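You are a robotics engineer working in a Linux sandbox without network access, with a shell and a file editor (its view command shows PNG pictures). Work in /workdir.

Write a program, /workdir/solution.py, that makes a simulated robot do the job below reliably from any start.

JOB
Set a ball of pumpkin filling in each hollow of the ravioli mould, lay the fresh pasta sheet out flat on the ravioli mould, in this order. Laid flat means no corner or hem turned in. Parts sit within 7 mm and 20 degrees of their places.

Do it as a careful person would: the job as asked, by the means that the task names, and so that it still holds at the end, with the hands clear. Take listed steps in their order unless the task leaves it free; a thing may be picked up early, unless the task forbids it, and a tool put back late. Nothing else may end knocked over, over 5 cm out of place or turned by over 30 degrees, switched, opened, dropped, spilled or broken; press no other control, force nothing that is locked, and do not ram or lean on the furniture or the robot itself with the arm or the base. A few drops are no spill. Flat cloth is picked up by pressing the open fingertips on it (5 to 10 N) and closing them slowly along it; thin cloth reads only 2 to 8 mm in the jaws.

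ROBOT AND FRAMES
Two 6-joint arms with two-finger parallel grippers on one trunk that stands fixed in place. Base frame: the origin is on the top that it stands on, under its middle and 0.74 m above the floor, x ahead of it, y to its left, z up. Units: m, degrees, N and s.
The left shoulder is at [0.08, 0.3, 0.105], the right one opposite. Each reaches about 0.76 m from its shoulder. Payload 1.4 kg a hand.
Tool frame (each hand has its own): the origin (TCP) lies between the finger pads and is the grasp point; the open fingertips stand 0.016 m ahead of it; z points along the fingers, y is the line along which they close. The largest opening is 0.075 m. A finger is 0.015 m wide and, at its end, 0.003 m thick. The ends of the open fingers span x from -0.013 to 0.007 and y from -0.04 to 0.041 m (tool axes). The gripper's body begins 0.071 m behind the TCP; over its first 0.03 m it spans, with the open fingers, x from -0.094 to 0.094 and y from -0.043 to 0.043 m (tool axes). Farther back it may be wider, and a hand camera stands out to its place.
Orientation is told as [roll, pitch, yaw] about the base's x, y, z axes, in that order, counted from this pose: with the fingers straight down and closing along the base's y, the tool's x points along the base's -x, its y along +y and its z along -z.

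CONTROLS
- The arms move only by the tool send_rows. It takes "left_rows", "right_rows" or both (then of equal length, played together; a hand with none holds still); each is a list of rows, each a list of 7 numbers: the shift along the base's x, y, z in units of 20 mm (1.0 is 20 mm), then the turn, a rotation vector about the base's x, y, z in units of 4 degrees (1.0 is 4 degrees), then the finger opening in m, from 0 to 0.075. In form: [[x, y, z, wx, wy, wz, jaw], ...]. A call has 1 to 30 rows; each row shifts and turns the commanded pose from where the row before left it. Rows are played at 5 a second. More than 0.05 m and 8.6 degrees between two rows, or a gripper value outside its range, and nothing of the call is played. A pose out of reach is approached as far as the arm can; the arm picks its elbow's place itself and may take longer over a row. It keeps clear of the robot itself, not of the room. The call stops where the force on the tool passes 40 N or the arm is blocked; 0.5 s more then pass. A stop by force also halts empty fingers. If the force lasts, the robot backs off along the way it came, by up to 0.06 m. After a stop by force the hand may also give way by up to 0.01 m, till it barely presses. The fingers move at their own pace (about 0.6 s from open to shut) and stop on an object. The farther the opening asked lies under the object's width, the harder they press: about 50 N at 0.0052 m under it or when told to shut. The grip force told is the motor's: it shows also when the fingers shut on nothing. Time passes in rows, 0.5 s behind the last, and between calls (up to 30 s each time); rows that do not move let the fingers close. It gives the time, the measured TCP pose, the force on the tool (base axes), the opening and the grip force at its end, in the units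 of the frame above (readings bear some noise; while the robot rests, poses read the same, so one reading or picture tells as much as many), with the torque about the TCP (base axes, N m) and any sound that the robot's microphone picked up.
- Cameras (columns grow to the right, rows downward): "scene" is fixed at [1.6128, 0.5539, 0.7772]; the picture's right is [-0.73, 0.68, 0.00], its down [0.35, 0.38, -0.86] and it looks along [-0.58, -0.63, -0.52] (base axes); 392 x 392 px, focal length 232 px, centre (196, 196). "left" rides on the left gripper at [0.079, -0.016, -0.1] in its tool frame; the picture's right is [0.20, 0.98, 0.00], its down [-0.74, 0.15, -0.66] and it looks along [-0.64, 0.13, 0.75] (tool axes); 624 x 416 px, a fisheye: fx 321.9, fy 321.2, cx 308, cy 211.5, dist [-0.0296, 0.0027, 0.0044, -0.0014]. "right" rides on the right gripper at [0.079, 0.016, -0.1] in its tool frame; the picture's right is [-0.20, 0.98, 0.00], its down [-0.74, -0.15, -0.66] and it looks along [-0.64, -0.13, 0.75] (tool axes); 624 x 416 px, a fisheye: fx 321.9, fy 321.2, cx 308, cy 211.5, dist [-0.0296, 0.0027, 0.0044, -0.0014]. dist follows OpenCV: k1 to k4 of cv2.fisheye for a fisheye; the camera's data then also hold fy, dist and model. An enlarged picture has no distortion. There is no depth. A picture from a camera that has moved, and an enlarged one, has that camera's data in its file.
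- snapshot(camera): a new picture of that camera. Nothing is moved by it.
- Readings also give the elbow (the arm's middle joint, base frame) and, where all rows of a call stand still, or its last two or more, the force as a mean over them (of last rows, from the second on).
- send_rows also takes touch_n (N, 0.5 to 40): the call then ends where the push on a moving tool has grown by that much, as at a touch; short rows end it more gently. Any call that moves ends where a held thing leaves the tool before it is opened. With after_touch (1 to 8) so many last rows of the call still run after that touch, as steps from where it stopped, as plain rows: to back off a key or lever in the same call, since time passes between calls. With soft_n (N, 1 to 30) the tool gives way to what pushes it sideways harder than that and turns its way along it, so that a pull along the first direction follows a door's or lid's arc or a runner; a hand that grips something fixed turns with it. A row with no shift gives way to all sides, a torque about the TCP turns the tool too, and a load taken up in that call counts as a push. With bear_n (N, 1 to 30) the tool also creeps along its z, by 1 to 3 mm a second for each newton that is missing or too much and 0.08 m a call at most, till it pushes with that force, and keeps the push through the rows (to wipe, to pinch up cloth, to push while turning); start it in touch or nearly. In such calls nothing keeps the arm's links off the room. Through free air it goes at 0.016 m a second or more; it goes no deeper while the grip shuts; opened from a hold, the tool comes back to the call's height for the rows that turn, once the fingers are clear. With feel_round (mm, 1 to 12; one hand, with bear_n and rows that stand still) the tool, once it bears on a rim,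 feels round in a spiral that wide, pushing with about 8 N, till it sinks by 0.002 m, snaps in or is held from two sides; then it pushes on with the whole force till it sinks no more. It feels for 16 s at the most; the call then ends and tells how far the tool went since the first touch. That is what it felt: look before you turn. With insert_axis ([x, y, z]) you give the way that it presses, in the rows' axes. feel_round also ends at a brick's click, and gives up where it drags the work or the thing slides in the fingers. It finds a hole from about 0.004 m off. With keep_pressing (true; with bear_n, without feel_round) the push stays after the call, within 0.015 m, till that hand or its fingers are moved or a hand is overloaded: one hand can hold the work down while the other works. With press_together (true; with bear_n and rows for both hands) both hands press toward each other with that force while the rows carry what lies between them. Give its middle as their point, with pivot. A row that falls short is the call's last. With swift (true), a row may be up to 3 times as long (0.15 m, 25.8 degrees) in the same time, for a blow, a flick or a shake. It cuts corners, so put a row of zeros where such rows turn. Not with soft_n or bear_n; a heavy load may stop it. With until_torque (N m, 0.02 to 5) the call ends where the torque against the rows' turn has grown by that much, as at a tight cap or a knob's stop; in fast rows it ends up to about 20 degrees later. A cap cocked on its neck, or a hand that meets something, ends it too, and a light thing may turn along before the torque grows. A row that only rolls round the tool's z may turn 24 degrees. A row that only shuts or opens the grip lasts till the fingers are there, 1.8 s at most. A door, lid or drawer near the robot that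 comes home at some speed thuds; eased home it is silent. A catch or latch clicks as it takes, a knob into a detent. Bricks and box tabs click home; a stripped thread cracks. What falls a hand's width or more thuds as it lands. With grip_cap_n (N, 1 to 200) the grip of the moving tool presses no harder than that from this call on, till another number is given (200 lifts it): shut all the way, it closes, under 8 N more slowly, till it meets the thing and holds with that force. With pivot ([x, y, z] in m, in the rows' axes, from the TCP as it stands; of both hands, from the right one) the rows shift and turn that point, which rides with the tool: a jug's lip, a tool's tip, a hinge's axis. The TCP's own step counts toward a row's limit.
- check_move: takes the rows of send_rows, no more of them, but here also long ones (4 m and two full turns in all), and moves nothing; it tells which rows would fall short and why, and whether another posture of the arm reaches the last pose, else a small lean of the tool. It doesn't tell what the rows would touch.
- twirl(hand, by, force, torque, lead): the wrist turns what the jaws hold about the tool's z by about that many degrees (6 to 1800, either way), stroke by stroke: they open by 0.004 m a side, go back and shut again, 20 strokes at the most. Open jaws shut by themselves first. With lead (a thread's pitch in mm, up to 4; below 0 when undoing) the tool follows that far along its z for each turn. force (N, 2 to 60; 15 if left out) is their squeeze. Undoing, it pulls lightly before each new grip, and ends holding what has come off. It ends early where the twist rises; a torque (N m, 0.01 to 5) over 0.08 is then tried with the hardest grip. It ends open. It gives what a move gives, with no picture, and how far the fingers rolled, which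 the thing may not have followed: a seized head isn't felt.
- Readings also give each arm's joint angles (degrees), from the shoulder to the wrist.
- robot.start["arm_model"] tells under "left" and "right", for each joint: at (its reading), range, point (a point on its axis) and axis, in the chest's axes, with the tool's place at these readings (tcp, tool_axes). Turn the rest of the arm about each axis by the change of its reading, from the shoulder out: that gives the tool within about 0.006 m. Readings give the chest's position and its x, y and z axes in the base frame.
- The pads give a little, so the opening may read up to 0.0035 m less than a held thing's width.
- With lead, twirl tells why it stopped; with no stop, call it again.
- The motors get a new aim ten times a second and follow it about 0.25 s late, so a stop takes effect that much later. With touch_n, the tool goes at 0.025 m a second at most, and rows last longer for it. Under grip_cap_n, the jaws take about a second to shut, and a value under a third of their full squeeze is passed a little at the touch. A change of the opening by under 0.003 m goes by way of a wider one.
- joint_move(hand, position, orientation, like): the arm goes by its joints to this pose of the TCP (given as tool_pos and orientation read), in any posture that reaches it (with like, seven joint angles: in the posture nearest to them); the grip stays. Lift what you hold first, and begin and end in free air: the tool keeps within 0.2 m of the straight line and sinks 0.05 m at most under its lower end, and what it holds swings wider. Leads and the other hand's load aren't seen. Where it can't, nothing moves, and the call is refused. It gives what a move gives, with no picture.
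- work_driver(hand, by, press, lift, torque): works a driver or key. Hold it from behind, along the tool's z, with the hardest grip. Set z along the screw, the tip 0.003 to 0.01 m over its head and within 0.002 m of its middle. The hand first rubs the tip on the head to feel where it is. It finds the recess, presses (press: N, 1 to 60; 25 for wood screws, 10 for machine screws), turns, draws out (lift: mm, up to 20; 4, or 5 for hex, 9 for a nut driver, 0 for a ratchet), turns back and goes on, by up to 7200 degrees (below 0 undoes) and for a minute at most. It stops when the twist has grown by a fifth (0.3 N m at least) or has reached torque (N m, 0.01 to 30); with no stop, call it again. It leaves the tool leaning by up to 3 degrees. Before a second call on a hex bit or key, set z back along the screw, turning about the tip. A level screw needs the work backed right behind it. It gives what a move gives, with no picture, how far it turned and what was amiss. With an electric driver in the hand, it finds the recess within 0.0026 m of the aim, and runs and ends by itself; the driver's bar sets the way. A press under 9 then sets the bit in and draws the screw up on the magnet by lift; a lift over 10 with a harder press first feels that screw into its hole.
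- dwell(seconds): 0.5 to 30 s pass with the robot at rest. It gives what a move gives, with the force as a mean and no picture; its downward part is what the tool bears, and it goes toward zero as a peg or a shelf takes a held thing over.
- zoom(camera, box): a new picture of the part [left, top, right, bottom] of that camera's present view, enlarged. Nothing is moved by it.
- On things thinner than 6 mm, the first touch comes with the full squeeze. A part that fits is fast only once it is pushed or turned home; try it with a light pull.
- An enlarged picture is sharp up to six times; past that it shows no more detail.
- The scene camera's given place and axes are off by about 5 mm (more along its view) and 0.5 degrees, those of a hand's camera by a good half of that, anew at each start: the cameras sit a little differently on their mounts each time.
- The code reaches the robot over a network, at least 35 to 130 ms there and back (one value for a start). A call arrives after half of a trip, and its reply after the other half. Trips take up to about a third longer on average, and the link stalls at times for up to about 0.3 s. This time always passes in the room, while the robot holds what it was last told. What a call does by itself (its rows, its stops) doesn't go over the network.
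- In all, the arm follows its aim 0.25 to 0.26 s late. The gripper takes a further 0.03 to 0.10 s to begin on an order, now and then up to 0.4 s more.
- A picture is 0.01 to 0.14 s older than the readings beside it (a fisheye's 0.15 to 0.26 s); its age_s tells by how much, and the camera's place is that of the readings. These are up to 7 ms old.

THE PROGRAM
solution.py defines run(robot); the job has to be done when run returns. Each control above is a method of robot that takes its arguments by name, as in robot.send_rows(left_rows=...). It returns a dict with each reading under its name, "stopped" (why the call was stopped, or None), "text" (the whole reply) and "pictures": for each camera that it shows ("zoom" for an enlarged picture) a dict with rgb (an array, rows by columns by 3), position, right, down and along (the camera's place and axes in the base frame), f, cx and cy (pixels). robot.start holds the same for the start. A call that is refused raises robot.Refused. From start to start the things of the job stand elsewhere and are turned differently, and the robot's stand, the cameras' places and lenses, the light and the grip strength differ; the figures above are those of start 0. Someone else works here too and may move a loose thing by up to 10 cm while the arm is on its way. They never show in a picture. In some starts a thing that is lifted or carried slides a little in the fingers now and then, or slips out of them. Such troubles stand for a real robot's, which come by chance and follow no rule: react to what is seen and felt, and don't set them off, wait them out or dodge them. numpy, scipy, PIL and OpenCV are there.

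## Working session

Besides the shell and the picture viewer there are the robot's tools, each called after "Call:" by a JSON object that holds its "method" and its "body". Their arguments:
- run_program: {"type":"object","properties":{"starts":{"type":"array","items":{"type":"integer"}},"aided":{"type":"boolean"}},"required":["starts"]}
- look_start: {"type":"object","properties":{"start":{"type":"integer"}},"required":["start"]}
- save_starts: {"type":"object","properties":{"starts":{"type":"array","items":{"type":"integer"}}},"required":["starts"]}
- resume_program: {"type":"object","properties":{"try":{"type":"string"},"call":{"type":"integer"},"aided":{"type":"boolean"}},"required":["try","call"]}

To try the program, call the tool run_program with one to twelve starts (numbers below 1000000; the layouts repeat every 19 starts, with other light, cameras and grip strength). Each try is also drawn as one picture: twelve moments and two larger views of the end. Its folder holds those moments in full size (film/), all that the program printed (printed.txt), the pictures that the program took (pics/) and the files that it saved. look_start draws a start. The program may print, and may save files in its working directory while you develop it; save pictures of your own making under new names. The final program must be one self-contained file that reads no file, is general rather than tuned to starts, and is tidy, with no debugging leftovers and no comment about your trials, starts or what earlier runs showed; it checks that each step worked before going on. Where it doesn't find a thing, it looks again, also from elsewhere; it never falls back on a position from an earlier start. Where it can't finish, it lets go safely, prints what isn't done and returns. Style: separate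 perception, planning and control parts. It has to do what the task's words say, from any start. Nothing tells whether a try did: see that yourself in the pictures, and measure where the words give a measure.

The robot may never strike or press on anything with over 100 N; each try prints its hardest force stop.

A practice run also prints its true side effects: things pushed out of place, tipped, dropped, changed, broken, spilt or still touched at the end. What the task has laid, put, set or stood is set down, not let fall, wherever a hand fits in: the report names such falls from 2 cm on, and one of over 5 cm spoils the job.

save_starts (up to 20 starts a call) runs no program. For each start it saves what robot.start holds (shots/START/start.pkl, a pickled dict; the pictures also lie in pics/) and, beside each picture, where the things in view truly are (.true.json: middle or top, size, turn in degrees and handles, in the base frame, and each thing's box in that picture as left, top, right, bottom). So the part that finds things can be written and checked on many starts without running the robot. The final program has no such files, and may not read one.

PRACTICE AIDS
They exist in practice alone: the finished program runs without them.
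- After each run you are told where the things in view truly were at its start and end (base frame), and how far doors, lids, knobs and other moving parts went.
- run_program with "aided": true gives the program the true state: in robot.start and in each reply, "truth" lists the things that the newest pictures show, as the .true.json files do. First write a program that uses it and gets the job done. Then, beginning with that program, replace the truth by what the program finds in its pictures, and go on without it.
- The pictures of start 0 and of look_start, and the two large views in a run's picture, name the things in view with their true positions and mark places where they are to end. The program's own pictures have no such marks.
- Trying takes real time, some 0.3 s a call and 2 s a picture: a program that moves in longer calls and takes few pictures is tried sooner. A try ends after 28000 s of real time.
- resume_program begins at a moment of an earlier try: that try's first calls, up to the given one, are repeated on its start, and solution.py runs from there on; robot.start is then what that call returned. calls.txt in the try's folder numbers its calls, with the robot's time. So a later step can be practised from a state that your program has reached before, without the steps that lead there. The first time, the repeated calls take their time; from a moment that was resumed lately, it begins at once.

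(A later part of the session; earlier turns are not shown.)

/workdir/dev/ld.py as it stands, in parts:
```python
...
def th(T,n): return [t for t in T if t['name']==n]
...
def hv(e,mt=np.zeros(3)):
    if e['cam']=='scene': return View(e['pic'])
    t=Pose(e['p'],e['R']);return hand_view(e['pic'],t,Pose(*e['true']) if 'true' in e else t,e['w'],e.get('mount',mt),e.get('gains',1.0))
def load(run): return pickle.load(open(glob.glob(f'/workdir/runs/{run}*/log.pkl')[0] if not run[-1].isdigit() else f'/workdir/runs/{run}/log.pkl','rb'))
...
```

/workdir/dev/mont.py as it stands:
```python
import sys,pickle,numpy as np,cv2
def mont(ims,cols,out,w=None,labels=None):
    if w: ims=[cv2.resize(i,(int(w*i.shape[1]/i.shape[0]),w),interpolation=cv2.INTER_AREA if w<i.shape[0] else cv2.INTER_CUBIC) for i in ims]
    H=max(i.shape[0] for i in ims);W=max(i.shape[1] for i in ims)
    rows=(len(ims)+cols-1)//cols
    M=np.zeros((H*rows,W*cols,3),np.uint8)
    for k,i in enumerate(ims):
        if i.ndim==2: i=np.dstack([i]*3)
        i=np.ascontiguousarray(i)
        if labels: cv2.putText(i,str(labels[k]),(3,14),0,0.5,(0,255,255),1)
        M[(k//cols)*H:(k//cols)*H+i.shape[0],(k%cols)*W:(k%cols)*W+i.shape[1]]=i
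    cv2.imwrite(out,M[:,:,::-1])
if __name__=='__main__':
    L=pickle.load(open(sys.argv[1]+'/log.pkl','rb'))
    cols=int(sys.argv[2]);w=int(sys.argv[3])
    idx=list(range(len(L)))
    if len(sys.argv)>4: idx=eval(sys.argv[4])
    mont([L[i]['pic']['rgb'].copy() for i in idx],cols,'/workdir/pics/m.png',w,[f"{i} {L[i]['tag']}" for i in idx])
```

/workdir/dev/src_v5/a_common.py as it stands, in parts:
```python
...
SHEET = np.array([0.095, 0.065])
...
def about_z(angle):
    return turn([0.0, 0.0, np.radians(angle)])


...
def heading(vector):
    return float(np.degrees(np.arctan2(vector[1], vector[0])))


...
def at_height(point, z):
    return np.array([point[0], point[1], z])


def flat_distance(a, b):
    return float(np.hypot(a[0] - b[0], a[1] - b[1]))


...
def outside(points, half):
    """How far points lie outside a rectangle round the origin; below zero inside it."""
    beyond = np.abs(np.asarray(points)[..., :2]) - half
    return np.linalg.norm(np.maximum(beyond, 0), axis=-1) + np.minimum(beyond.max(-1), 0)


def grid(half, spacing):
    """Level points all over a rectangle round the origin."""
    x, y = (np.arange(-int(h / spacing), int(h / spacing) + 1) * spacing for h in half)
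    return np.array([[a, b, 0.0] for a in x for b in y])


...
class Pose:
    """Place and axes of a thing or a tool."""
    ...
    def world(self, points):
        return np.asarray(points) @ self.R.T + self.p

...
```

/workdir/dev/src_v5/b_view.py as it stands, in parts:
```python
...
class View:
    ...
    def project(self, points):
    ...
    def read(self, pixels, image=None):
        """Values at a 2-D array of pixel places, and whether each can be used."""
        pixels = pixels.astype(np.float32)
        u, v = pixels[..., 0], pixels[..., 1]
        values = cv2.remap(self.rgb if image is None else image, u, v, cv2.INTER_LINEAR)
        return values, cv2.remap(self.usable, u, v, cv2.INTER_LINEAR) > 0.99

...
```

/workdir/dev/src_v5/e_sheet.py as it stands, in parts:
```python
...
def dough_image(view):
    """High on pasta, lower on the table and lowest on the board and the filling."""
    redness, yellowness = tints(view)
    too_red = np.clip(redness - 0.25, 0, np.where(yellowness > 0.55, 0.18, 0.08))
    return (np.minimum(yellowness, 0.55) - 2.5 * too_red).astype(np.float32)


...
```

```bash
cd /workdir && cat src/c_ball.py src/d_mould.py src/m_plan.py; cat dev/ld.py dev/sum.sh; cat /tmp/t4.py
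```

```text
# ------------------------------------------------------------------ balls

def filling_mask(view):
    red, green, blue = np.moveaxis(cv2.GaussianBlur(view.rgb, (0, 0), 0.8), -1, 0)
    orange = (blue < 0.56 * green) & (blue < 0.36 * red) & (green < 0.74 * red) & (red > 45)
    return ndimage.binary_opening(ndimage.binary_fill_holes(orange))


def ring_pixels(view, axis, angle, count=48):
    """Pixels on a cone round a line of sight, with their outward normals."""
    first = unit(np.cross(axis, view.camera.R[:, 0]))
    around = np.linspace(0, 2 * np.pi, count, endpoint=False)[:, None]
    spokes = np.cos(around) * first + np.sin(around) * np.cross(axis, first)
    pixels = view.project(view.camera.p + axis + np.tan(angle) * spokes)
    return pixels, unit(pixels - view.project(view.camera.p + axis))


def fit_cone(rays, axis, angle, pixel):
    """The axis and half angle of the cone on which most rays lie, and which do."""
    def misses(x):
        return (np.arccos(np.clip(rays @ unit(turn(x[:3]) @ axis), -1, 1)) - x[3]) / pixel

    fit = least_squares(lambda x: np.r_[misses(x), x[:3] @ axis / pixel], np.r_[0, 0, 0, angle],
                        loss='cauchy', f_scale=0.8, x_scale=pixel)
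    return turn(fit.x[:3]) @ axis, fit.x[3], np.abs(misses(fit.x)) < 1.3


@dataclass
class Ball:
    p: np.ndarray          # its middle, placed along the line of sight by its apparent size
    sight: np.ndarray      # that line's direction
    whole: float           # the share of its outline that was seen

    def on_level(self, z):
        return self.p + self.sight * (z - self.p[2]) / min(self.sight[2], -1e-3)


def find_balls(view):
    """Every round orange thing in a view, taken to be a ball."""
    labels, count = ndimage.label(filling_mask(view))
    pixel = 1 / view.focal[0]
    balls = []
    for index, box in enumerate(ndimage.find_objects(labels), 1):
        blob = np.pad(labels[box] == index, 1)
        if blob.sum() < 20:
            continue
        depth = ndimage.distance_transform_edt(blob)
        smallest = max(2.5, 0.55 * depth.max())
        while True:
            row, column = np.unravel_index(depth.argmax(), depth.shape)
            radius = depth[row, column]
            if radius < smallest:
                break
            rows, columns = np.indices(depth.shape)
            depth[np.hypot(rows - row, columns - column) < 1.6 * radius] = 0
            axis = view.rays([box[1].start + column - 1, box[0].start + row - 1])
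            ball = fit_ball(view, axis, (radius + 0.5) * pixel)
            if ball is not None and all(ball.sight @ other.sight < np.cos(radius * pixel) for other in balls):
                balls.append(ball)
    return balls


def fit_ball(view, axis, angle):
    pixel = 1 / view.focal[0]
    for reach in (max(3.0, 0.3 * angle / pixel), max(2.0, 0.12 * angle / pixel), 2.0):
        pixels, normals = ring_pixels(view, axis, angle)
        found, strength = find_edges(view, pixels, normals, round(reach))
        good = strength > 0.06
        if good.sum() < 12:
            return None
        axis, angle, inside = fit_cone(view.rays(found[good]), axis, angle, pixel)
        if not 2 * pixel < angle < 0.4:
            return None
    if inside.sum() < 14:
        return None
    return Ball(view.camera.p + axis * BALL_RADIUS / np.sin(angle), axis, inside.sum() / len(pixels))


def ball_near(view, point):
    """The ball whose middle is expected near a point, or None."""
    towards = point - view.camera.p
    ball = fit_ball(view, unit(towards), BALL_RADIUS / np.linalg.norm(towards))
    return ball if ball is not None and np.linalg.norm(ball.p - point) < 0.014 else None

# ------------------------------------------------------------------ mould

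def ring_mean(values, seen, inner, outer, cell):
    """Mean of the seen values in a ring round each cell of a map, and the share that is seen."""
    steps = np.arange(-int(outer / cell), int(outer / cell) + 1) * cell
    distance = np.hypot(*np.meshgrid(steps, steps))
    return window_mean(values, seen, (distance >= inner) & (distance <= outer))


def mould_guesses(view, centre, half, yaws, count):
    """Level poses at which a map shows six dark discs in a field of dough, best first."""
    cell = 0.003
    points, colours, seen = view.from_above(centre, half + 0.12, MOULD_TOP, cell)
    green, blue = colours[..., 1] + 10, colours[..., 2] + 10
    disc, disc_seen = ring_mean(green, seen, 0, 0.017, cell)
    ring, ring_seen = ring_mean(green, seen, 0.023, 0.029, cell)
    spread = np.sqrt(np.maximum(ring_mean(green ** 2, seen, 0.023, 0.029, cell)[0] - ring ** 2, 0))
    yellow = 1 - ring_mean(blue, seen, 0.023, 0.029, cell)[0] / (ring + 1)
    hollow = np.clip((ring - disc - 0.7 * spread) / (ring + 1), -0.05, 0.2) * np.clip(yellow / 0.08 - 1.5, 0, 1)
    hollow = np.where((disc_seen > 0.35) & (ring_seen > 0.35), hollow, 0.02).astype(np.float32)
    hollow = cv2.GaussianBlur(cv2.dilate(hollow, np.ones((3, 3))), (0, 0), 1.0)

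    def shifted(offset):
        move = np.float32([[1, 0, -offset[0] / cell], [0, 1, -offset[1] / cell]])
        return cv2.warpAffine(hollow, move, hollow.shape[::-1], borderValue=0.02)

    scores = np.array([sum(shifted(o) for o in HOLLOWS @ about_z(yaw).T) for yaw in yaws])
    return best_poses(scores, yaws, points, centre, half, 0.3, count)


def fit_mould(view, pose, tilt_spread):
    """Refine a mould's pose on the edges of its hollows and lining; gives it and its support."""
    spokes = np.array([direction(angle) for angle in range(0, 360, 12)])
    border, border_normals = rectangle_outline(LINING, 0.006)
    model = np.vstack([(HOLLOWS[:, None] + HOLLOW_RADIUS * spokes).reshape(-1, 3), border])
    outward = np.vstack([np.tile(spokes, (len(HOLLOWS), 1)), border_normals])
    parts = np.r_[np.repeat(np.arange(6), len(spokes)), 8 + border_normals @ [1, 2, 0]].astype(int)
    rims = parts < 6
    scale = view.focal[0] / np.linalg.norm(pose.p - view.camera.p)
    around = cv2.dilate(view.rgb[..., 0], np.ones((9, 9)))
    around = cv2.GaussianBlur(around, (0, 0), 6) + 20
    light, grey = (view.rgb @ np.float32(mix) / around for mix in ((0.5, 0.5, 0), (-0.6, -0.4, 1)))
    for reach in (0.007, 0.005, 0.003, 0.002, 0.0015):
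        pixels, normals = image_normals(view, pose.world(model), outward @ pose.R.T)
        reach = max(2, round(reach * scale))
        found, strength = np.zeros_like(pixels), np.zeros(len(pixels))
        found[rims], strength[rims] = find_edges(view, pixels[rims], normals[rims], reach, light)
        found[~rims], strength[~rims] = find_edges(view, pixels[~rims], normals[~rims], reach, grey)
        good = strength > 0.03
        if good.sum() < 40:
            return pose, 0.0

        def misses(step, start=pose):
            moved = start.nudged(step)
            edges = ((view.project(moved.world(model[good])) - found[good]) * normals[good]).sum(1)
            level = np.r_[moved.R[:2, 2] / np.radians(tilt_spread), (moved.p[2] - MOULD_TOP) / (0.005 * tilt_spread)]
            return np.r_[edges, np.tile(level, 4) / 2]

        fit = least_squares(misses, np.zeros(6), loss='soft_l1', f_scale=0.6, x_scale=[0.001] * 3 + [0.01] * 3)
        pose = pose.nudged(fit.x)
    agrees = np.zeros(len(model), bool)
    agrees[good] = np.abs(fit.fun[:good.sum()]) < max(1.0, 0.0008 * scale)
    seen = view.read(pixels[None])[1][0]
    shares = [agrees[parts == part].sum() / (seen & (parts == part)).sum()
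              for part in np.unique(parts) if (seen & (parts == part)).sum() >= 10]
    if len(shares) < 4:
        return pose, 0.0
    return pose, float(np.mean(shares) - 0.12 * sum(share < 0.25 for share in shares) - 0.015 * (10 - len(shares)))


def find_mould(view, centre, half, yaw=None, tilt_spread=3.0, least=0.55):
    """The pose of the middle of the mould's top, within half of a centre and near a yaw if given."""
    yaws = np.arange(0, 180, 4) if yaw is None else yaw + np.arange(-9, 10, 3)
    guesses = mould_guesses(view, centre, half, yaws, 1 if half < 0.03 else 5)
    bare = view.without(ndimage.binary_dilation(filling_mask(view), iterations=2))
    pose, support = max((fit_mould(bare, guess, tilt_spread) for guess in guesses),
                        key=lambda fit: fit[1], default=(None, 0))
    return pose if support > least else None


def filled_hollows(view, mould):
    """For each hollow, whether a ball is seen in it, and whether the hollow is in sight."""
    tops = view.project(mould.world(HOLLOWS + [0, 0, 0.002]))
    filling = cv2.blur(filling_mask(view).astype(np.float32), (5, 5))
    covered, seen = (values[0] for values in view.read(tops[None], filling))
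    return covered > 0.5, seen


# =============================================================== PLANNING

class Kinematics:
    """What one arm can reach, from the robot's own model of it and the error learnt about that."""

    LEAST_BEND = 20      # of the elbow; in a straight arm the joints' friction reads as a large force

    def __init__(self, model, chest):
        joints = [i for i, axis in enumerate(model['axis']) if np.linalg.norm(axis) > 0.5]
        self.zero = np.radians(model['at'])[joints]
        self.limits = np.radians(model['range'])[joints]
        self.points = np.array(model['point'])[joints] + chest
        self.axes = unit(np.array(model['axis'])[joints])
        upper, fore = unit(np.diff(self.points[1:4], axis=0))
        self.limits[2, 0] = self.zero[2] - np.arccos(upper @ fore) + np.radians(self.LEAST_BEND)
        self.tool = Pose(np.array(model['tcp']) + chest,
                         Rotation.from_matrix(np.array(model['tool_axes']).T).as_matrix())
        self.base = at_height(self.points[0], 0.0)
        self.error = np.zeros((2, 3))      # shift and turn from read to true, in axes that swing with the arm

    def azimuth(self, point):
        return heading(point - self.base)

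    def radius(self, point):
        return flat_distance(point, self.base)

    def swing(self, point):
        return about_z(self.azimuth(point))

    def true(self, read):
        return read.nudged((self.error @ self.swing(read.p).T).ravel())

    def read(self, true):
        return true.nudged(-(self.error @ self.swing(true.p).T).ravel())

    def forward(self, angles):
        """The tool's pose, and each joint's place and axis."""
        link, points, axes = Pose(np.zeros(3), np.eye(3)), [], []
        for point, axis, angle in zip(self.points, self.axes, angles - self.zero):
            points.append(link.world(point))
            axes.append(link.R @ axis)
            rotation = turn(axis * angle)
            link = Pose(link.world(point - rotation @ point), link.R @ rotation)
        return Pose(link.world(self.tool.p), link.R @ self.tool.R), np.array(points), np.array(axes)

    def reaches(self, pose, margin=4):
        """Whether joint angles that stay a margin inside their ranges give a tool pose."""
        pose = self.read(pose)
        low, high = self.limits[:, 0] + np.radians(margin), self.limits[:, 1] - np.radians(margin)
        angles = np.radians([self.azimuth(pose.p - 0.15 * pose.R[:, 2]) * self.axes[0, 2], 15, 100, 50, 90, 0])
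        jaws = self.forward(angles)[0].R.T @ pose.R[:, 1]
        angles[5] = np.arctan2(-jaws[0], jaws[1]) * np.sign(self.axes[5] @ self.tool.R[:, 2])
        for _ in range(20):
            angles = np.clip(angles, low, high)
            tool, points, axes = self.forward(angles)
            error = np.r_[pose.p - tool.p, 0.15 * turn_of(pose.R @ tool.R.T)]
            if np.linalg.norm(error) < 3e-4:
                return True
            jacobian = np.vstack([np.cross(axes, tool.p - points).T, 0.15 * axes.T])
            step = np.linalg.solve(jacobian.T @ jacobian + 1e-5 * np.eye(6), jacobian.T @ error)
            angles = angles + step * min(1, 0.4 / np.abs(step).max())
        return False

    def leaned(self, pose, margin=3):
        """The pose, leaned outwards about the fingertips as far as it takes to reach it; or None."""
        axis = -direction(self.azimuth(pose.p) + 90)
        for lean in range(0, 66, 3):
            candidate = tips_at(tips_of(pose), turn(axis * np.radians(lean)) @ pose.R)
            if self.reaches(candidate, margin):
                return candidate
        return None

    def line(self, start, goal, step):
        """Poses on the straight way from start to goal, leaned where they must be."""
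        return [self.leaned(pose, 2) or pose for pose in straight(start, goal, step)[:-1]] + [goal]

    def arc(self, start, goal, step):
        """Poses from start to goal that swing round the shoulder."""
        def polar(pose):
            azimuth = self.azimuth(pose.p)
            relative = about_z(-azimuth) @ pose.R @ FINGERS_DOWN
            return np.r_[azimuth, self.radius(pose.p), pose.p[2],
                         Rotation.from_matrix(relative).as_euler('xyz', degrees=True)]

        def pose_of(x):
            return Pose(self.base + x[1] * direction(x[0]) + x[2] * UP, attitude(x[3], x[4], x[5] + x[0]))

        first, last = polar(start), polar(goal)
        rough = [pose_of(x) for x in np.linspace(first, last, 9)]
        count = 8 * max(steps_between(a, b, step) for a, b in zip(rough, rough[1:]))
        between = [pose_of(x) for x in np.linspace(first, last, int(count) + 2)[1:-1]]
        return [self.leaned(pose, 2) or pose for pose in between] + [goal]

    def routes(self, start, goal, clearance, step):
        """Ways from start to goal that keep the TCP above a clearance, the shortest first."""
        def raised(pose, height, radius=0.0):
            point = at_height(pose.p, max(pose.p[2], height))
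            point += direction(self.azimuth(point)) * max(0.0, radius - self.radius(point))
            return self.leaned(Pose(point, pose.R), 2) or Pose(point, pose.R)

        if flat_distance(start.p, goal.p) < 0.012 and steps_between(start, goal, 1.0) < 3:
            yield self.line(start, goal, 0.02)
        for height, radius in ((clearance, 0.0), (clearance, 0.24), (0.13, 0.0), (0.17, 0.3)):
            stops = [raised(start, height), raised(start, height, radius),
                     raised(goal, height, radius), raised(goal, height)]
            path = self.line(start, stops[0], 0.02)
            for a, b in zip(stops, stops[1:]):
                path += self.arc(a, b, step)
            yield path + self.line(stops[-1], goal, 0.02)


def tips_of(pose):
    return pose.world([0.0, 0.0, FINGER_REACH])


def tips_at(point, axes):
    return Pose(point - FINGER_REACH * axes[:, 2], axes)


def steps_between(start, goal, step, turn_step=7.0):
    return max(np.linalg.norm(goal.p - start.p) / step,
               np.degrees(np.linalg.norm(turn_of(goal.R @ start.R.T))) / turn_step)


def straight(start, goal, step, turn_step=7.0):
    """Evenly spaced poses on the straight way from start to goal."""
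    count = max(1, int(np.ceil(steps_between(start, goal, step, turn_step))))
    change = np.r_[goal.p - start.p, turn_of(goal.R @ start.R.T)]
    return [start.nudged(change * i / count) for i in range(1, count + 1)]


def parking_pose(kinematics):
    azimuth = 70 * np.sign(kinematics.base[1])
    return Pose(kinematics.base + 0.27 * direction(azimuth) + 0.14 * UP, attitude(0, 0, azimuth))


def view_poses(kinematics, point, height, yaw=None):
    """Poses at a height from which the hand's camera looks at a point, facing a yaw if it can; best first."""
    azimuth = kinematics.azimuth(point)
    least = np.interp(kinematics.radius(point), [0.11, 0.2], [75, 0])
    yaws = [azimuth - np.sign(azimuth) * aside for aside in (least, min(least + 40, 95), -45, 90)]
    for yaw in yaws if yaw is None else [azimuth + wrap(yaw - azimuth, 180)] + yaws:
        for lean in range(0, 46, 3):
            axes = turn(-direction(azimuth + 90) * np.radians(lean)) @ attitude(0, 0, yaw)
            camera, sight = axes @ CAMERA, axes @ CLEAR_SIGHT
            place = at_height(point - camera - sight * (MOULD_TOP - height - camera[2]) / sight[2], height)
            place += direction(kinematics.azimuth(place)) * max(0.0, 0.14 - kinematics.radius(place))
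            if kinematics.reaches(Pose(place, axes), 3):
                yield Pose(place, axes)
                break


def pitches(preferred=0):
    """The hand's pitches, from the preferred one outwards; below zero the fingers point away from the camera."""
    return sorted(range(-36, 33, 4), key=lambda pitch: abs(pitch - preferred + 1))


def stances(kinematics, point, pitch):
    """Attitudes of one pitch, fingertips level, in which the arm can work at a point; the handiest first."""
    azimuth = kinematics.azimuth(point)
    stations = [at_height(point + 0.012 * direction(azimuth), z) for z in (0.085, 0.028)]
    for aside in (0, 30, -30, 60, -60, 90, -90):
        axes = attitude(0, pitch, azimuth - aside * np.sign(azimuth))
        if all(kinematics.reaches(Pose(station, axes)) for station in stations):
            yield axes
        elif aside == 0 and kinematics.radius(point) > 0.3:
            return
import sys,glob,pickle,time,json
sys.path.insert(0,'/workdir/dev')
exec(''.join(open(f).read() for f in sorted(glob.glob('/workdir/src/*.py'))))
from mont import mont
np.set_printoptions(precision=1,suppress=True,linewidth=200)
def truth_of(s):
    return json.load(open(f'/workdir/shots/{s%19}/pics/000_scene.true.json'))['things']
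def th(T,n): return [t for t in T if t['name']==n]
def draw(im,view,P,col=(0,0,255),r=1):
    for u,v in view.project(np.array(P).reshape(-1,3)):
        if abs(u)<5000 and abs(v)<5000: cv2.circle(im,(int(round(u)),int(round(v))),r,col,-1)
def draw_mould(im,view,m):
    sp=np.array([direction(a) for a in range(0,360,30)])
    draw(im,view,m.world((HOLLOWS[:,None]+HOLLOW_RADIUS*sp).reshape(-1,3)));draw(im,view,m.world(rectangle_outline(LINING,0.012)[0]))
def debug(*a): pass
def hv(e,mt=np.zeros(3)):
    if e['cam']=='scene': return View(e['pic'])
    t=Pose(e['p'],e['R']);return hand_view(e['pic'],t,Pose(*e['true']) if 'true' in e else t,e['w'],e.get('mount',mt),e.get('gains',1.0))
def load(run): return pickle.load(open(glob.glob(f'/workdir/runs/{run}*/log.pkl')[0] if not run[-1].isdigit() else f'/workdir/runs/{run}/log.pkl','rb'))
def tpose(t,z): return Pose(at_height(t['centre'],z),about_z(t['yaw']))
#!/bin/bash
for d in runs/$1_start*; do echo "== $d $(cat $d/printed.txt | head -2)"; grep -v -E "stops so far|rocks .0, -15|mould at entry|entry TRUE| put | survey | hem |nudged|inspect \[0 0 0 0 0 0\]|inspect \[1 1 1 1 1 1\]| lane | end " $d/dbg.txt | sed -E 's/ (-?[0-9]+,-?[0-9]+,z2[01],t[0-9] ?){6}$//; s/the commanded pose.*//; s/ +/ /g' | cut -c1-${2:-170}; done
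exec(open('dev/ld.py').read())
def go(run,c,centre,mould,half=0.15):
    L=load(run);e=[e for e in L if e['tag'].startswith(f'c{c} ')][0]
    view=hv(e)
    if e['cam']=='scene': view=View(e['pic'],colour_gains(View(pickle.load(open('shots/14/start.pkl','rb'))['pictures']['scene'])))
    view = view.without(view.covered_by(mould.world(grid(MOULD, 0.005))));dough=dough_image(view)
    for guess in sheet_guesses(view, dough, np.array(centre), half, np.arange(0, 180, 7.5), 3):
        sheet, board, seen_from = fit_sheet(view, dough, guess, [Support(guess, SHEET + 0.1)])[0], None, view
        for least in (0.35, 0.6):
            board, agreeing = fit_board(seen_from, sheet, board, least < 0.5 or board is None)
            board = board if agreeing > least else None
            sheet, support, seen_from = fit_sheet(view, dough, sheet, supports_of(board, mould))
        v,s=view.read(view.project(sheet.world(grid(SHEET-0.01,0.01))+0.0*UP)[None],dough)
        print(run,c,guess.p*1000,round(guess.yaw),sheet.p*1000,round(sheet.yaw),'support %.2f agree %.2f core %.2f seen %.2f'%(support,agreeing,np.median(v[s]),s.mean()),(seen_from.camera.p-view.camera.p)*1000)
go('053_start71',227,[0.2,-0.29,0],Pose(np.array([.192,.179,.026]),about_z(-86)))
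go('053_start73',202,[0.598,0.287,0],Pose(np.array([.411,.093,.026]),about_z(28)))
go('053_start73',208,[0.598,0.287,0],Pose(np.array([.411,.093,.026]),about_z(28)))
# colour of sheet and table in all views with truth
rows=[]
for d in sorted(glob.glob('runs/053*')):
    L=load(d[5:]);sc=None
    for e in L:
        T=e.get('truth') or [];sh=th(T,'fresh pasta sheet')
        if not sh or sh[0]['lies_open']<0.9 or e['cam']=='scene' or 'gains' not in e: continue
        v=hv(e);dg=dough_image(v);C=np.array(sh[0]['own_corners']);c=np.array(sh[0]['centre'])
        if np.linalg.norm(c-v.camera.p)>0.3: continue
        P=c+0.6*(C-c)[None]*np.linspace(0,1,6)[:,None,None];a,s=v.read(v.project(P),dg)
        if s.sum()>12: rows.append((d[-2:],np.median(a[s])))
for s in sorted({r[0] for r in rows}): print(s,'%.2f %.2f'%(min(r[1] for r in rows if r[0]==s),max(r[1] for r in rows if r[0]==s)),end=' | ')
```

```bash
cd /workdir && cat > /tmp/t5.py <<'E'
exec(open('dev/ld.py').read())
# core vs surroundings for true sheets in all kinds of views
rows=[]
for d in sorted(glob.glob('runs/0[345]*')):
    try: L=load(d[5:])
    except Exception: continue
    st=int(d.split('start')[1])
    sc=[e for e in L if e['cam']=='scene']
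    out=[]
    for e in L:
        T=e.get('truth') or [];sh=th(T,'fresh pasta sheet')
        if not sh or sh[0]['lies_open']<0.9 or not th(T,'pasta board'): continue
        c=np.array(sh[0]['centre']);C=np.array(sh[0]['own_corners'])
        if flat_distance(c,th(T,'pasta board')[0]['centre'])>0.1: continue
        v=hv(e)
        if e['cam']!='scene' and np.linalg.norm(c-v.camera.p)>0.33: continue
        dg=dough_image(v)
        pose=Pose(at_height(c,0.028),about_z(heading(C[0]+C[3]-C[1]-C[2])))
        P=grid(SHEET-0.015,0.008);a,s=v.read(v.project(pose.world(P))[None],dg)
        if s.mean()<0.6: continue
        Q=grid(SHEET+0.12,0.008);Q=Q[outside(Q,SHEET)>0.015]
        b,t=v.read(v.project(at_height(pose.p,0)+Q@pose.R.T)[None],dg)
        out.append((e['cam'][0],np.median(a[s]),np.percentile(b[t],60),np.percentile(b[t],75)))
    for k in 'slr':
        o=np.array([x[1:] for x in out if x[0]==k])
        if len(o): rows.append((k,st,o[:,0].min(),(o[:,0]-o[:,1]).min(),(o[:,0]-o[:,2]).min()))
for k in 'slr':
    r=np.array([x[2:] for x in rows if x[0]==k])
    if len(r): print(k,len(r),np.round(np.percentile(r,[0,10,50,100],axis=0).T,2).tolist())
E
python3 /tmp/t5.py; grep -v -E "stops so far" runs/053_start71/dbg.txt | tail -22 | cut -c1-200
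```

```text
s 33 [[0.12, 0.3, 0.35, 0.41], [-0.11, 0.07, 0.11, 0.14], [-0.12, 0.06, 0.11, 0.13]]
l 31 [[0.26, 0.3, 0.34, 0.38], [0.01, 0.02, 0.05, 0.12], [-0.01, 0.0, 0.01, 0.11]]
[7 9s] gains [101.2 100.   99.6]
[7 9s] survey left [190.5 177.6  26. ] 96.8
[99 78s] mould lost
[102 81s] survey left [190.7 175.8  26. ] 97.0
[102 81s] inspect [0 0 1 1 0 1] [0 1 1 1 1 1] -1,0,z21,t0 -0,-0,z21,t0
[117 90s] mould lost
[120 93s] survey left [190.4 175.1  26. ] 96.9
[120 93s] inspect [0 0 1 1 0 1] [0 1 1 1 1 1] -2,-25,z57,t1 -1,0,z21,t0 -0,-0,z21,t0
[216 191s] survey left [191.2 177.9  26.1] 97.0
[216 191s] inspect [1 1 1 1 1 1] [0 1 0 1 1 1] -0,-0,z21,t0 -1,-1,z21,t0 -1,0,z21,t0 -3,-1,z21,t0 -2,1,z21,t0 -0,-0,z21,t0
[224 211s] gains [103.3 100.   97.1]
[224 211s] survey right [213.2 161.6  26. ] -85.3
[227 219s] sheet [ 203.8 -292.8] 2.6 footing -104 TRUE [131,-75,18] 90.5 hem
```

```bash
cd /workdir && cat dev/laid.py; for d in runs/053_start*; do echo "== $d"; grep -E "laid|nudge " $d/dbg.txt | cut -c1-175; done
```

```text
exec(open('/workdir/dev/ld.py').read())
ims=[]
for r in sys.argv[1:]:
    L=load(r)
    for e in [e for e in L if e.get('extra') and e['extra'][0]=='laid']:
        v=hv(e);m=Pose(*e['extra'][1]);x,y=np.meshgrid(np.arange(-0.125,0.125,0.0006),np.arange(0.09,-0.09,-0.0006))
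        P=np.dstack([x,y,0*x]);P[...,2]=hem_height(P)
        im=v.read(v.project(m.world(P)))[0];im=np.clip((im-0.45*np.median(im,(0,1)))*190/np.median(im[...,0])/0.55,0,255).astype(np.uint8).copy()
        for a in (-0.1,-0.09,0.09,0.1): cv2.line(im,(int((a+0.125)/0.0006),140),(int((a+0.125)/0.0006),160),(255,0,0),1)
        cv2.putText(im,r[:3]+r[9:]+' '+e['tag'],(4,14),0,0.5,(255,0,0),1);ims.append(im)
while len(ims)%3: ims.append(ims[0]*0)
cv2.imwrite('/workdir/pics/m.png',np.vstack([np.hstack(ims[i:i+3]) for i in range(0,len(ims),3)])[...,::-1])
== runs/053_start58
[273 332s] laid [ 0.9 -8.2] 4 8 TRUE [0,-5,6] [[90,60,1],[-96,54,1],[-85,-74,-2],[91,-60,1]] 0.97 top 0.044 0,-1,z21,t0 -2,-1,z21,t0 1,-0,z21,t0 1,-1,z21,t0 -1,-0,z21,t0 -0,-0
[276 337s] nudge interrupted out of reach
[281 341s] laid [ 0.3 -8.8] 4 8 TRUE [0,-5,6] [[90,60,1],[-96,54,1],[-85,-74,-2],[91,-60,1]] 0.97 top 0.044 0,-1,z21,t0 -2,-1,z21,t0 1,-0,z21,t0 1,-1,z21,t0 -1,-0,z21,t0 -0,-0
[288 350s] nudge [ 0.1 35.7  0. ] [-0.3  9.8  0. ] 0 59 [ 0.1 35.6  1.7] [ 1.7 -1.3 12.6]
[298 359s] laid [-0.1  3.6] 3 10 TRUE [-2,6,6] [[89,69,0],[-96,67,1],[-88,-62,2],[89,-50,1]] 0.97 top 0.044 0,-1,z21,t0 -2,-1,z21,t0 1,-0,z21,t0 1,-1,z21,t0 -1,-0,z21,t0 -0,-0
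[306 371s] nudge [ -0.1 -40.9   0. ] [ 0.1 -2.4  0. ] 0 59 [ -1.  -41.2   1. ] [ 2.9 -1.  18. ]
[314 378s] laid [0.5 2.7] 3 6 TRUE [-1,5,6] [[89,69,0],[-98,66,0],[-88,-63,3],[88,-52,1]] 0.98 top 0.043 0,-1,z21,t0 -2,-1,z21,t0 1,-0,z21,t0 1,-1,z21,t0 -1,-0,z21,t0 -0,-0,z2
== runs/053_start62
[254 293s] laid [-1.5  0.6] 6 154 TRUE [1,0,6] [[90,71,1],[-98,57,1],[-82,-71,0],[94,-48,1]] 0.98 top 0.043 2,-1,z21,t0
[261 302s] nudge [67.  0.  0.] [14.5  0.   0. ] 0 0 [66.3 -2.7  3.8] [ 2.8 -2.  12.7]
[269 310s] laid [ 7.3 -0.7] 5 218 TRUE [11,-1,6] [[101,72,0],[-88,58,4],[-76,-69,0],[105,-56,-3]] 1.0 top 0.035 2,-1,z21,t0 0,-1,z21,t0
[278 321s] nudge [-68.2   0.    0. ] [-8.3  0.   0. ] 0 0 [-67.9   0.7   2.2] [ 3.2 -2.  12.6]
[287 329s] laid [ 2.1 -0.6] 4 182 TRUE [4,0,6] [[94,72,1],[-95,56,4],[-81,-70,0],[100,-55,0]] 1.0 top 0.036 2,-1,z21,t0
== runs/053_start63
[277 332s] laid [ 6.4 -6.1] 12 246 TRUE [5,-6,6] [[88,72,-1],[-97,40,1],[-70,-84,-6],[96,-53,1]] 0.98 top 0.047 0,-1,z21,t0
[283 340s] nudge [74.5  0.   0. ] [10.  0.  0.] 0 0 [75.   0.4  4.5] [ 2.7 -3.1  8.3]
[292 348s] laid [ 4.  -7.8] 11 138 TRUE [6,-7,6] [[88,73,0],[-97,40,1],[-71,-84,-6],[101,-55,0]] 1.0 top 0.041 0,-1,z21,t0
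[298 357s] nudge [-1.2 36.7  0. ] [2.7 8.2 0. ] -10 59 [-2.1 35.4  8.9] [ 2.3 -3.7 11.4]
[306 365s] laid [ 3.9 -7.1] 11 172 TRUE [5,-6,6] [[88,72,0],[-97,42,1],[-72,-83,-6],[99,-54,0]] 0.99 top 0.042 0,-1,z21,t0
[312 373s] nudge [-29.   37.4   0. ] [-6.  10.9  0. ] 0 0 [-30.5  35.6   5.5] [ 0.6 -1.2  5.5]
[319 380s] laid [-2.1  2.7] 11 44 TRUE [-2,3,6] [[83,79,-4],[-103,52,-1],[-80,-74,-2],[93,-46,1]] 0.99 top 0.041 
[326 389s] nudge [ 29.9 -41.8   0. ] [ 3.5 -4.5  0. ] 0 0 [ 26.8 -43.6   3.9] [ 2.9 -2.7 11.3]
[336 397s] laid [0.1 2.4] 11 73 TRUE [0,0,6] [[84,77,-3],[-102,50,-1],[-79,-76,-2],[94,-48,1]] 1.0 top 0.041 
== runs/053_start67
[229 274s] laid [-3.   1.4] 3 12 TRUE [-1,1,6] [[90,65,1],[-97,62,1],[-88,-66,2],[87,-55,2]] 0.96 top 0.043 1,1,z21,t0 1,1,z21,t0 -0,0,z21,t0 1,-1,z21,t0 1,-1,z21,t0 0,1,z21,t
[237 285s] nudge [65.5  0.   0. ] [16.  0.  0.] 0 0 [65.1 -1.9  3.6] [ 2.  -2.5 12.9]
[245 293s] laid [-1.2  0.9] 2 29 TRUE [2,1,6] [[95,68,1],[-95,62,1],[-87,-65,1],[95,-58,1]] 1.0 top 0.038 1,1,z21,t0 1,1,z21,t0 -0,0,z21,t0 1,-1,z21,t0 1,-1,z21,t0 -1,2,z21,t0
== runs/053_start68
[238 295s] laid [ -2.6 -12.6] 14 121 TRUE [-4,-13,5] [[74,69,1],[-108,28,-3],[-77,-92,-14],[97,-47,1]] 0.98 top 0.042 -0,-1,z21,t0 1,-1,z21,t0
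[246 306s] nudge [65.9  0.   0. ] [15.6  0.   0. ] 0 0 [65.1  0.2  3.1] [ 2.5 -2.5 10.7]
[253 312s] laid [  0.4 -13.1] 12 97 TRUE [2,-14,5] [[78,69,1],[-104,29,-1],[-74,-92,-13],[103,-56,-1]] 1.0 top 0.036 -0,-1,z21,t0 1,-1,z21,t0
[261 323s] nudge [-2.5 31.4  0. ] [ 5.4 13.5  0. ] -10 59 [-2.  29.3  2.9] [ 3.8 -1.8  9.8]
[269 331s] laid [ 0.6 -6.5] 7 19 TRUE [2,-6,6] [[87,68,1],[-97,49,1],[-83,-78,-3],[98,-59,0]] 1.0 top 0.037 1,-1,z21,t0
[275 340s] nudge [-1.9 38.   0. ] [ 6.1 10.1  0. ] -7 59 [-0.9 36.7  4.6] [ 3.8 -2.4  9.8]
[283 348s] laid [ 4.7 -0.5] 4 16 TRUE [6,0,6] [[96,71,1],[-91,59,2],[-81,-68,0],[100,-57,0]] 1.0 top 0.037 0,-2,z21,t0 0,-1,z21,t0
[290 357s] nudge [-70.8   0.    0. ] [-8.  0.  0.] 0 0 [-70.   -1.3   2.4] [ 3.1 -2.1 10. ]
[297 364s] laid [-0.6 -1.1] 4 10 TRUE [2,-1,6] [[91,71,1],[-96,58,1],[-85,-70,0],[96,-56,1]] 1.0 top 0.037 1,-1,z21,t0
== runs/053_start69
[245 274s] laid [-3.3  5.5] 1 41 TRUE [-2,6,6] [[91,67,1],[-95,71,0],[-92,-58,4],[88,-52,3]] 0.97 top 0.044 1,-1,z21,t0
[252 282s] nudge [65.2  0.   0. ] [16.3  0.   0. ] 0 0 [64.8 -2.5  2.7] [ 2.6 -2.8 10.1]
[261 290s] laid [-1.1  6.6] -1 2 TRUE [0,6,6] [[95,69,1],[-93,72,0],[-92,-55,4],[89,-58,1]] 1.0 top 0.039 1,-1,z21,t0
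[269 299s] nudge [ -0.5 -37.9   0. ] [ 1.3 -7.6  0. ] 0 59 [ -2.3 -36.3   2.2] [ 1.9 -2.8 10.2]
[278 307s] laid [-0.6 -1. ] 1 55 TRUE [0,-1,6] [[94,64,1],[-94,63,1],[-91,-65,1],[90,-63,1]] 1.0 top 0.04 1,-1,z21,t0
== runs/053_start70
[181 214s] laid [-4.4  1.9] 0 53 TRUE [-4,3,6] [[89,64,1],[-96,69,1],[-93,-60,4],[87,-54,1]] 0.98 top 0.043 2,-2,z21,t0
[189 224s] nudge [64.1  0.   0. ] [17.4  0.   0. ] 0 0 [65.4 -2.9  2.9] [ 2.8 -1.   9.7]
[196 231s] laid [-1.3  2.5] -2 113 TRUE [1,3,6] [[98,64,0],[-91,71,0],[-91,-57,4],[91,-62,1]] 1.0 top 0.038 2,-2,z21,t0
== runs/053_start71
== runs/053_start72
[298 357s] laid [-0.9  1.7] 2 31 TRUE [3,2,6] [[92,64,1],[-90,64,1],[-86,-63,2],[96,-54,1]] 0.98 top 0.045 -1,-2,z21,t0
[306 367s] nudge [67.6  0.   0. ] [13.9  0.   0. ] 0 0 [69.3  0.7  2.9] [ 0.7 -0.4  8.6]
[314 374s] laid [ 7.3 -2. ] 0 122 TRUE [11,-2,6] [[104,66,-1],[-85,61,1],[-78,-66,1],[105,-62,-1]] 1.0 top 0.036 -1,-2,z21,t0
[323 385s] nudge [-68.2   0.    0. ] [-8.3  0.   0. ] 0 0 [-66.6   0.4   1.4] [ 4.  -1.4 12.1]
[331 392s] laid [-0.2 -2. ] 0 8 TRUE [5,-1,6] [[97,66,1],[-92,59,1],[-83,-68,1],[100,-61,0]] 1.0 top 0.036 -1,-2,z21,t0
== runs/053_start73
[265 323s] laid [ 0.7 -0.5] 5 69 TRUE [2,0,6] [[90,69,1],[-94,57,1],[-81,-70,0],[96,-51,1]] 0.98 top 0.043 1,-1,z21,t0 0,-2,z21,t0
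[273 334s] nudge [69.2  0.   0. ] [12.3  0.   0. ] 0 0 [69.8  0.2  2.1] [ 2.7 -4.  11.6]
[282 342s] laid [-1.1 -1.9] 5 16 TRUE [3,-1,6] [[90,72,1],[-96,56,1],[-82,-72,-1],[99,-55,0]] 1.0 top 0.039 -0,-1,z21,t0 0,-2,z21,t0
== runs/053_start74
[268 288s] laid [-1.5 -1.5] 5 0 TRUE [1,0,6] [[91,67,1],[-96,58,1],[-83,-69,0],[93,-51,2]] 0.98 top 0.044 1,0,z21,t0
[277 299s] nudge [67.  0.  0.] [14.5  0.   0. ] 0 0 [67.6 -0.3  1.3] [ 1.9 -3.  12.9]
[285 307s] laid [ 9.7 -1. ] 3 162 TRUE [13,0,6] [[104,68,-2],[-84,60,2],[-76,-67,1],[106,-59,-1]] 1.0 top 0.036 0,1,z21,t0 1,0,z21,t0
[293 317s] nudge [-65.8   0.    0. ] [-10.7   0.    0. ] 0 0 [-64.9  -0.9   1.5] [ 3.8 -2.9  8.4]
[300 323s] laid [ 0.  -1.8] 3 22 TRUE [3,-2,6] [[94,69,1],[-94,58,1],[-85,-68,0],[98,-59,1]] 1.0 top 0.036 1,0,z21,t0
== runs/053_start75
[279 274s] laid [11.3 10.4] -3 493 TRUE [9,10,7] [[97,66,3],[-78,78,-3],[-80,-49,8],[96,-48,1]] 0.93 top 0.051 -1,-1,z21,t0 1,-0,z21,t0 0,-1,z21,t0
[286 283s] nudge [74.5  0.   0. ] [10.  0.  0.] 0 0 [75.3  0.4  2.2] [-1.1 -0.3  9.1]
[294 290s] laid [10.3 10.4] -3 172 TRUE [11,10,7] [[104,61,-2],[-77,80,-4],[-82,-48,8],[98,-53,1]] 0.97 top 0.046 -1,-1,z21,t0 0,-0,z21,t0 0,-1,z21,t0
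[301 298s] nudge [  5.1 -34.1   0. ] [-11.  -11.1   0. ] 0 59 [  6.4 -33.3   2.3] [ 2.8 -1.5  9.5]
[308 304s] laid [3.5 1.1] -4 19 TRUE [4,0,6] [[101,54,0],[-84,71,0],[-89,-57,5],[88,-65,1]] 0.99 top 0.043 0,-0,z21,t0
[315 312s] nudge [-72.   0.   0.] [-6.4  0.   0. ] 0 0 [-70.4  -0.2   2.7] [ 4.4 -2.9  9.1]
[323 319s] laid [-1.6 -1.5] -4 0 TRUE [-1,0,6] [[96,56,1],[-91,70,0],[-95,-57,4],[85,-65,1]] 1.0 top 0.04 0,-0,z21,t0
```

```bash
cd /workdir && python3 dev/laid.py 053_start72 053_start73 053_start74 053_start58 && echo ok
```

```text
ok
```

View /workdir/pics/m.png

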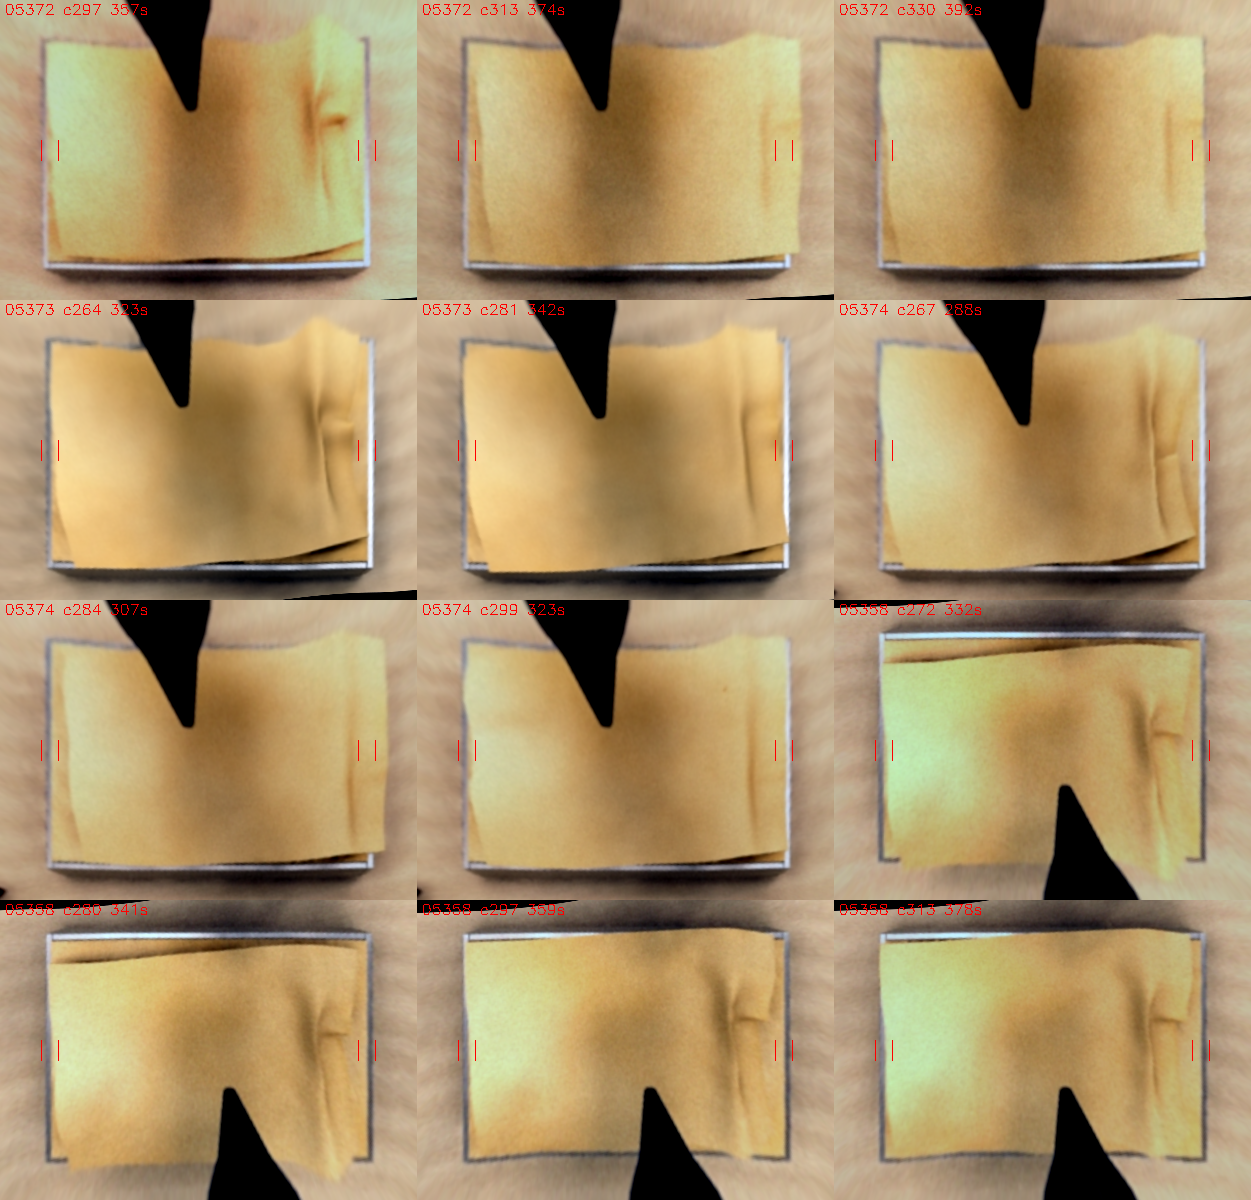

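```bash
cd /workdir && grep -l "lost ball" runs/*/dbg.txt | wc -l; grep -h -E "lost ball|draw interrupted" runs/*/dbg.txt | head -20; grep -h "^\[.*\] ! " runs/04*/dbg.txt runs/05*/dbg.txt | sed -E 's/^\[[^]]*\] ! //' | cut -c1-110 | sed -E 's/[0-9.-]+/N/g' | sort | uniq -c | sort -rn | head -12; grep -h " gains " runs/047*/dbg.txt runs/053*/dbg.txt | sed 's/.*gains//' | tr '\n' ' '; ls runs | wc -l
```

```text
1
[94 87s] lost ball
      7 ["left hand out of reach, approached as far as the arm can: row N (row N: the arm would meet the robot's body;
      2 ['stopped in row N (left hand): the force on the tool passed its limit at N N (the readings are from after th
      1 ['stopped in row N (left hand): the held thing left the tool; the commanded pose is now the measured one'] [N
      1 ['left hand out of reach, approached as far as the arm can: row N (row N: the arm would meet the other arm; sh
 [103.2 100.   95.3]  [ 99.9 100.  100.3]  [109.4 100.  100.4]  [101.4 100.   98.1]  [ 99.1 100.  100.1]  [ 98.5 100.  103.7]  [103.  100.   99.9]  [101.2 100.   98.5]  [ 98.8 100.  100.8]  [100.1 100.   95.3]  [103.4 100.   97.9]  [ 96.4 100.  105.2]  [ 93.3 100.  105.9]  [ 98.8 100.   97.7]  [103.5 100.   96. ]  [103.6 100.   99.7]  [100.  100.  100.8]  [ 95.9 100.  102.2]  [101.2 100.   99.6]  [101.2 100.   99.6]  [103.3 100.   97.1]  [ 99.2 100.   99.7]  [102.5 100.   99.3]  [101.5 100.  103.4]  [ 98.3 100.  105.5] 129
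```

```bash
cd /workdir && grep -l "lost ball" runs/*/dbg.txt; grep -B4 -A8 "lost ball" $(grep -l "lost ball" runs/*/dbg.txt) | cut -c1-220; grep -l "held thing left" runs/*/dbg.txt; grep -B3 -A4 "held thing left" runs/04*/dbg.txt runs/05*/dbg.txt | cut -c1-250; ls runs | sed 's/.*start//' | sort -n | uniq | wc -l
```

```text
runs/029_start2/dbg.txt
[68 63s] take failed left [ 103.  -135.7   28.5] pitch -4 30.0
[88 81s] mould lost
[90 83s] ! ['stopped in row 6 (left hand): the held thing left the tool; the commanded pose is now the measured one'] [0.3752, 0.1052, 0.0713]
[90 83s] interrupted stopped in row 6 (left hand): the held thing left the tool; the commanded pose is now the measured one
[94 87s] lost ball
[100 92s] survey left [345.1  17.4  32.6] 98.0
[100 92s] inspect [0 0 0 0 1 0] [0 1 0 1 1 1] 3,3,z24,t3
[137 128s] mould lost
[140 130s] survey left [344.9  20.8  29.7] 97.0
[140 130s] inspect [0 0 1 0 1 0] [0 1 0 1 1 1] -0,-22,z53,t1 2,4,z24,t3
[475 282s] survey right [349.5  38.   26. ] 99.3
[475 282s] inspect [0 1 1 1 1 1] [1 1 1 1 1 0] -2,3,z31,t177 -2,0,z29,t3 3,2,z28,t105 1,3,z27,t3 2,5,z24,t3
[615 282s] no stance [ 100.9 -204.8   22.3]
runs/025_start3/dbg.txt
runs/029_start2/dbg.txt
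runs/029_start5/dbg.txt
runs/030_start4/dbg.txt
runs/030_start8/dbg.txt
runs/040_start28/dbg.txt
runs/040_start28/dbg.txt-[197 194s]    hem [ 1.2 -0.1  0. ] 1.5 0.96
runs/040_start28/dbg.txt-[207 203s]    hem [-1.2  3.2  0. ] -0.8 0.95
runs/040_start28/dbg.txt-[207 203s] touch -2.7 [67.7 -1.9 12.1] 0.6
runs/040_start28/dbg.txt:[208 206s] ! ['stopped in row 5 (left hand): the held thing left the tool; the commanded pose is now the measured one'] [0.1292, -0.0058, 0.0506] [68.5, 14.9, 0.0, 105.2, 61.2, 87.9, 70.8]
runs/040_start28/dbg.txt-[211 213s] pinched 3.1
runs/040_start28/dbg.txt-[212 219s] entry  3.1
runs/040_start28/dbg.txt-[213 219s]    mould at entry [-0.4 -0.1  0. ] 0.1
runs/040_start28/dbg.txt-[213 219s] rocks [4, 4, -4, -20, -28, -24, -12]
55
```

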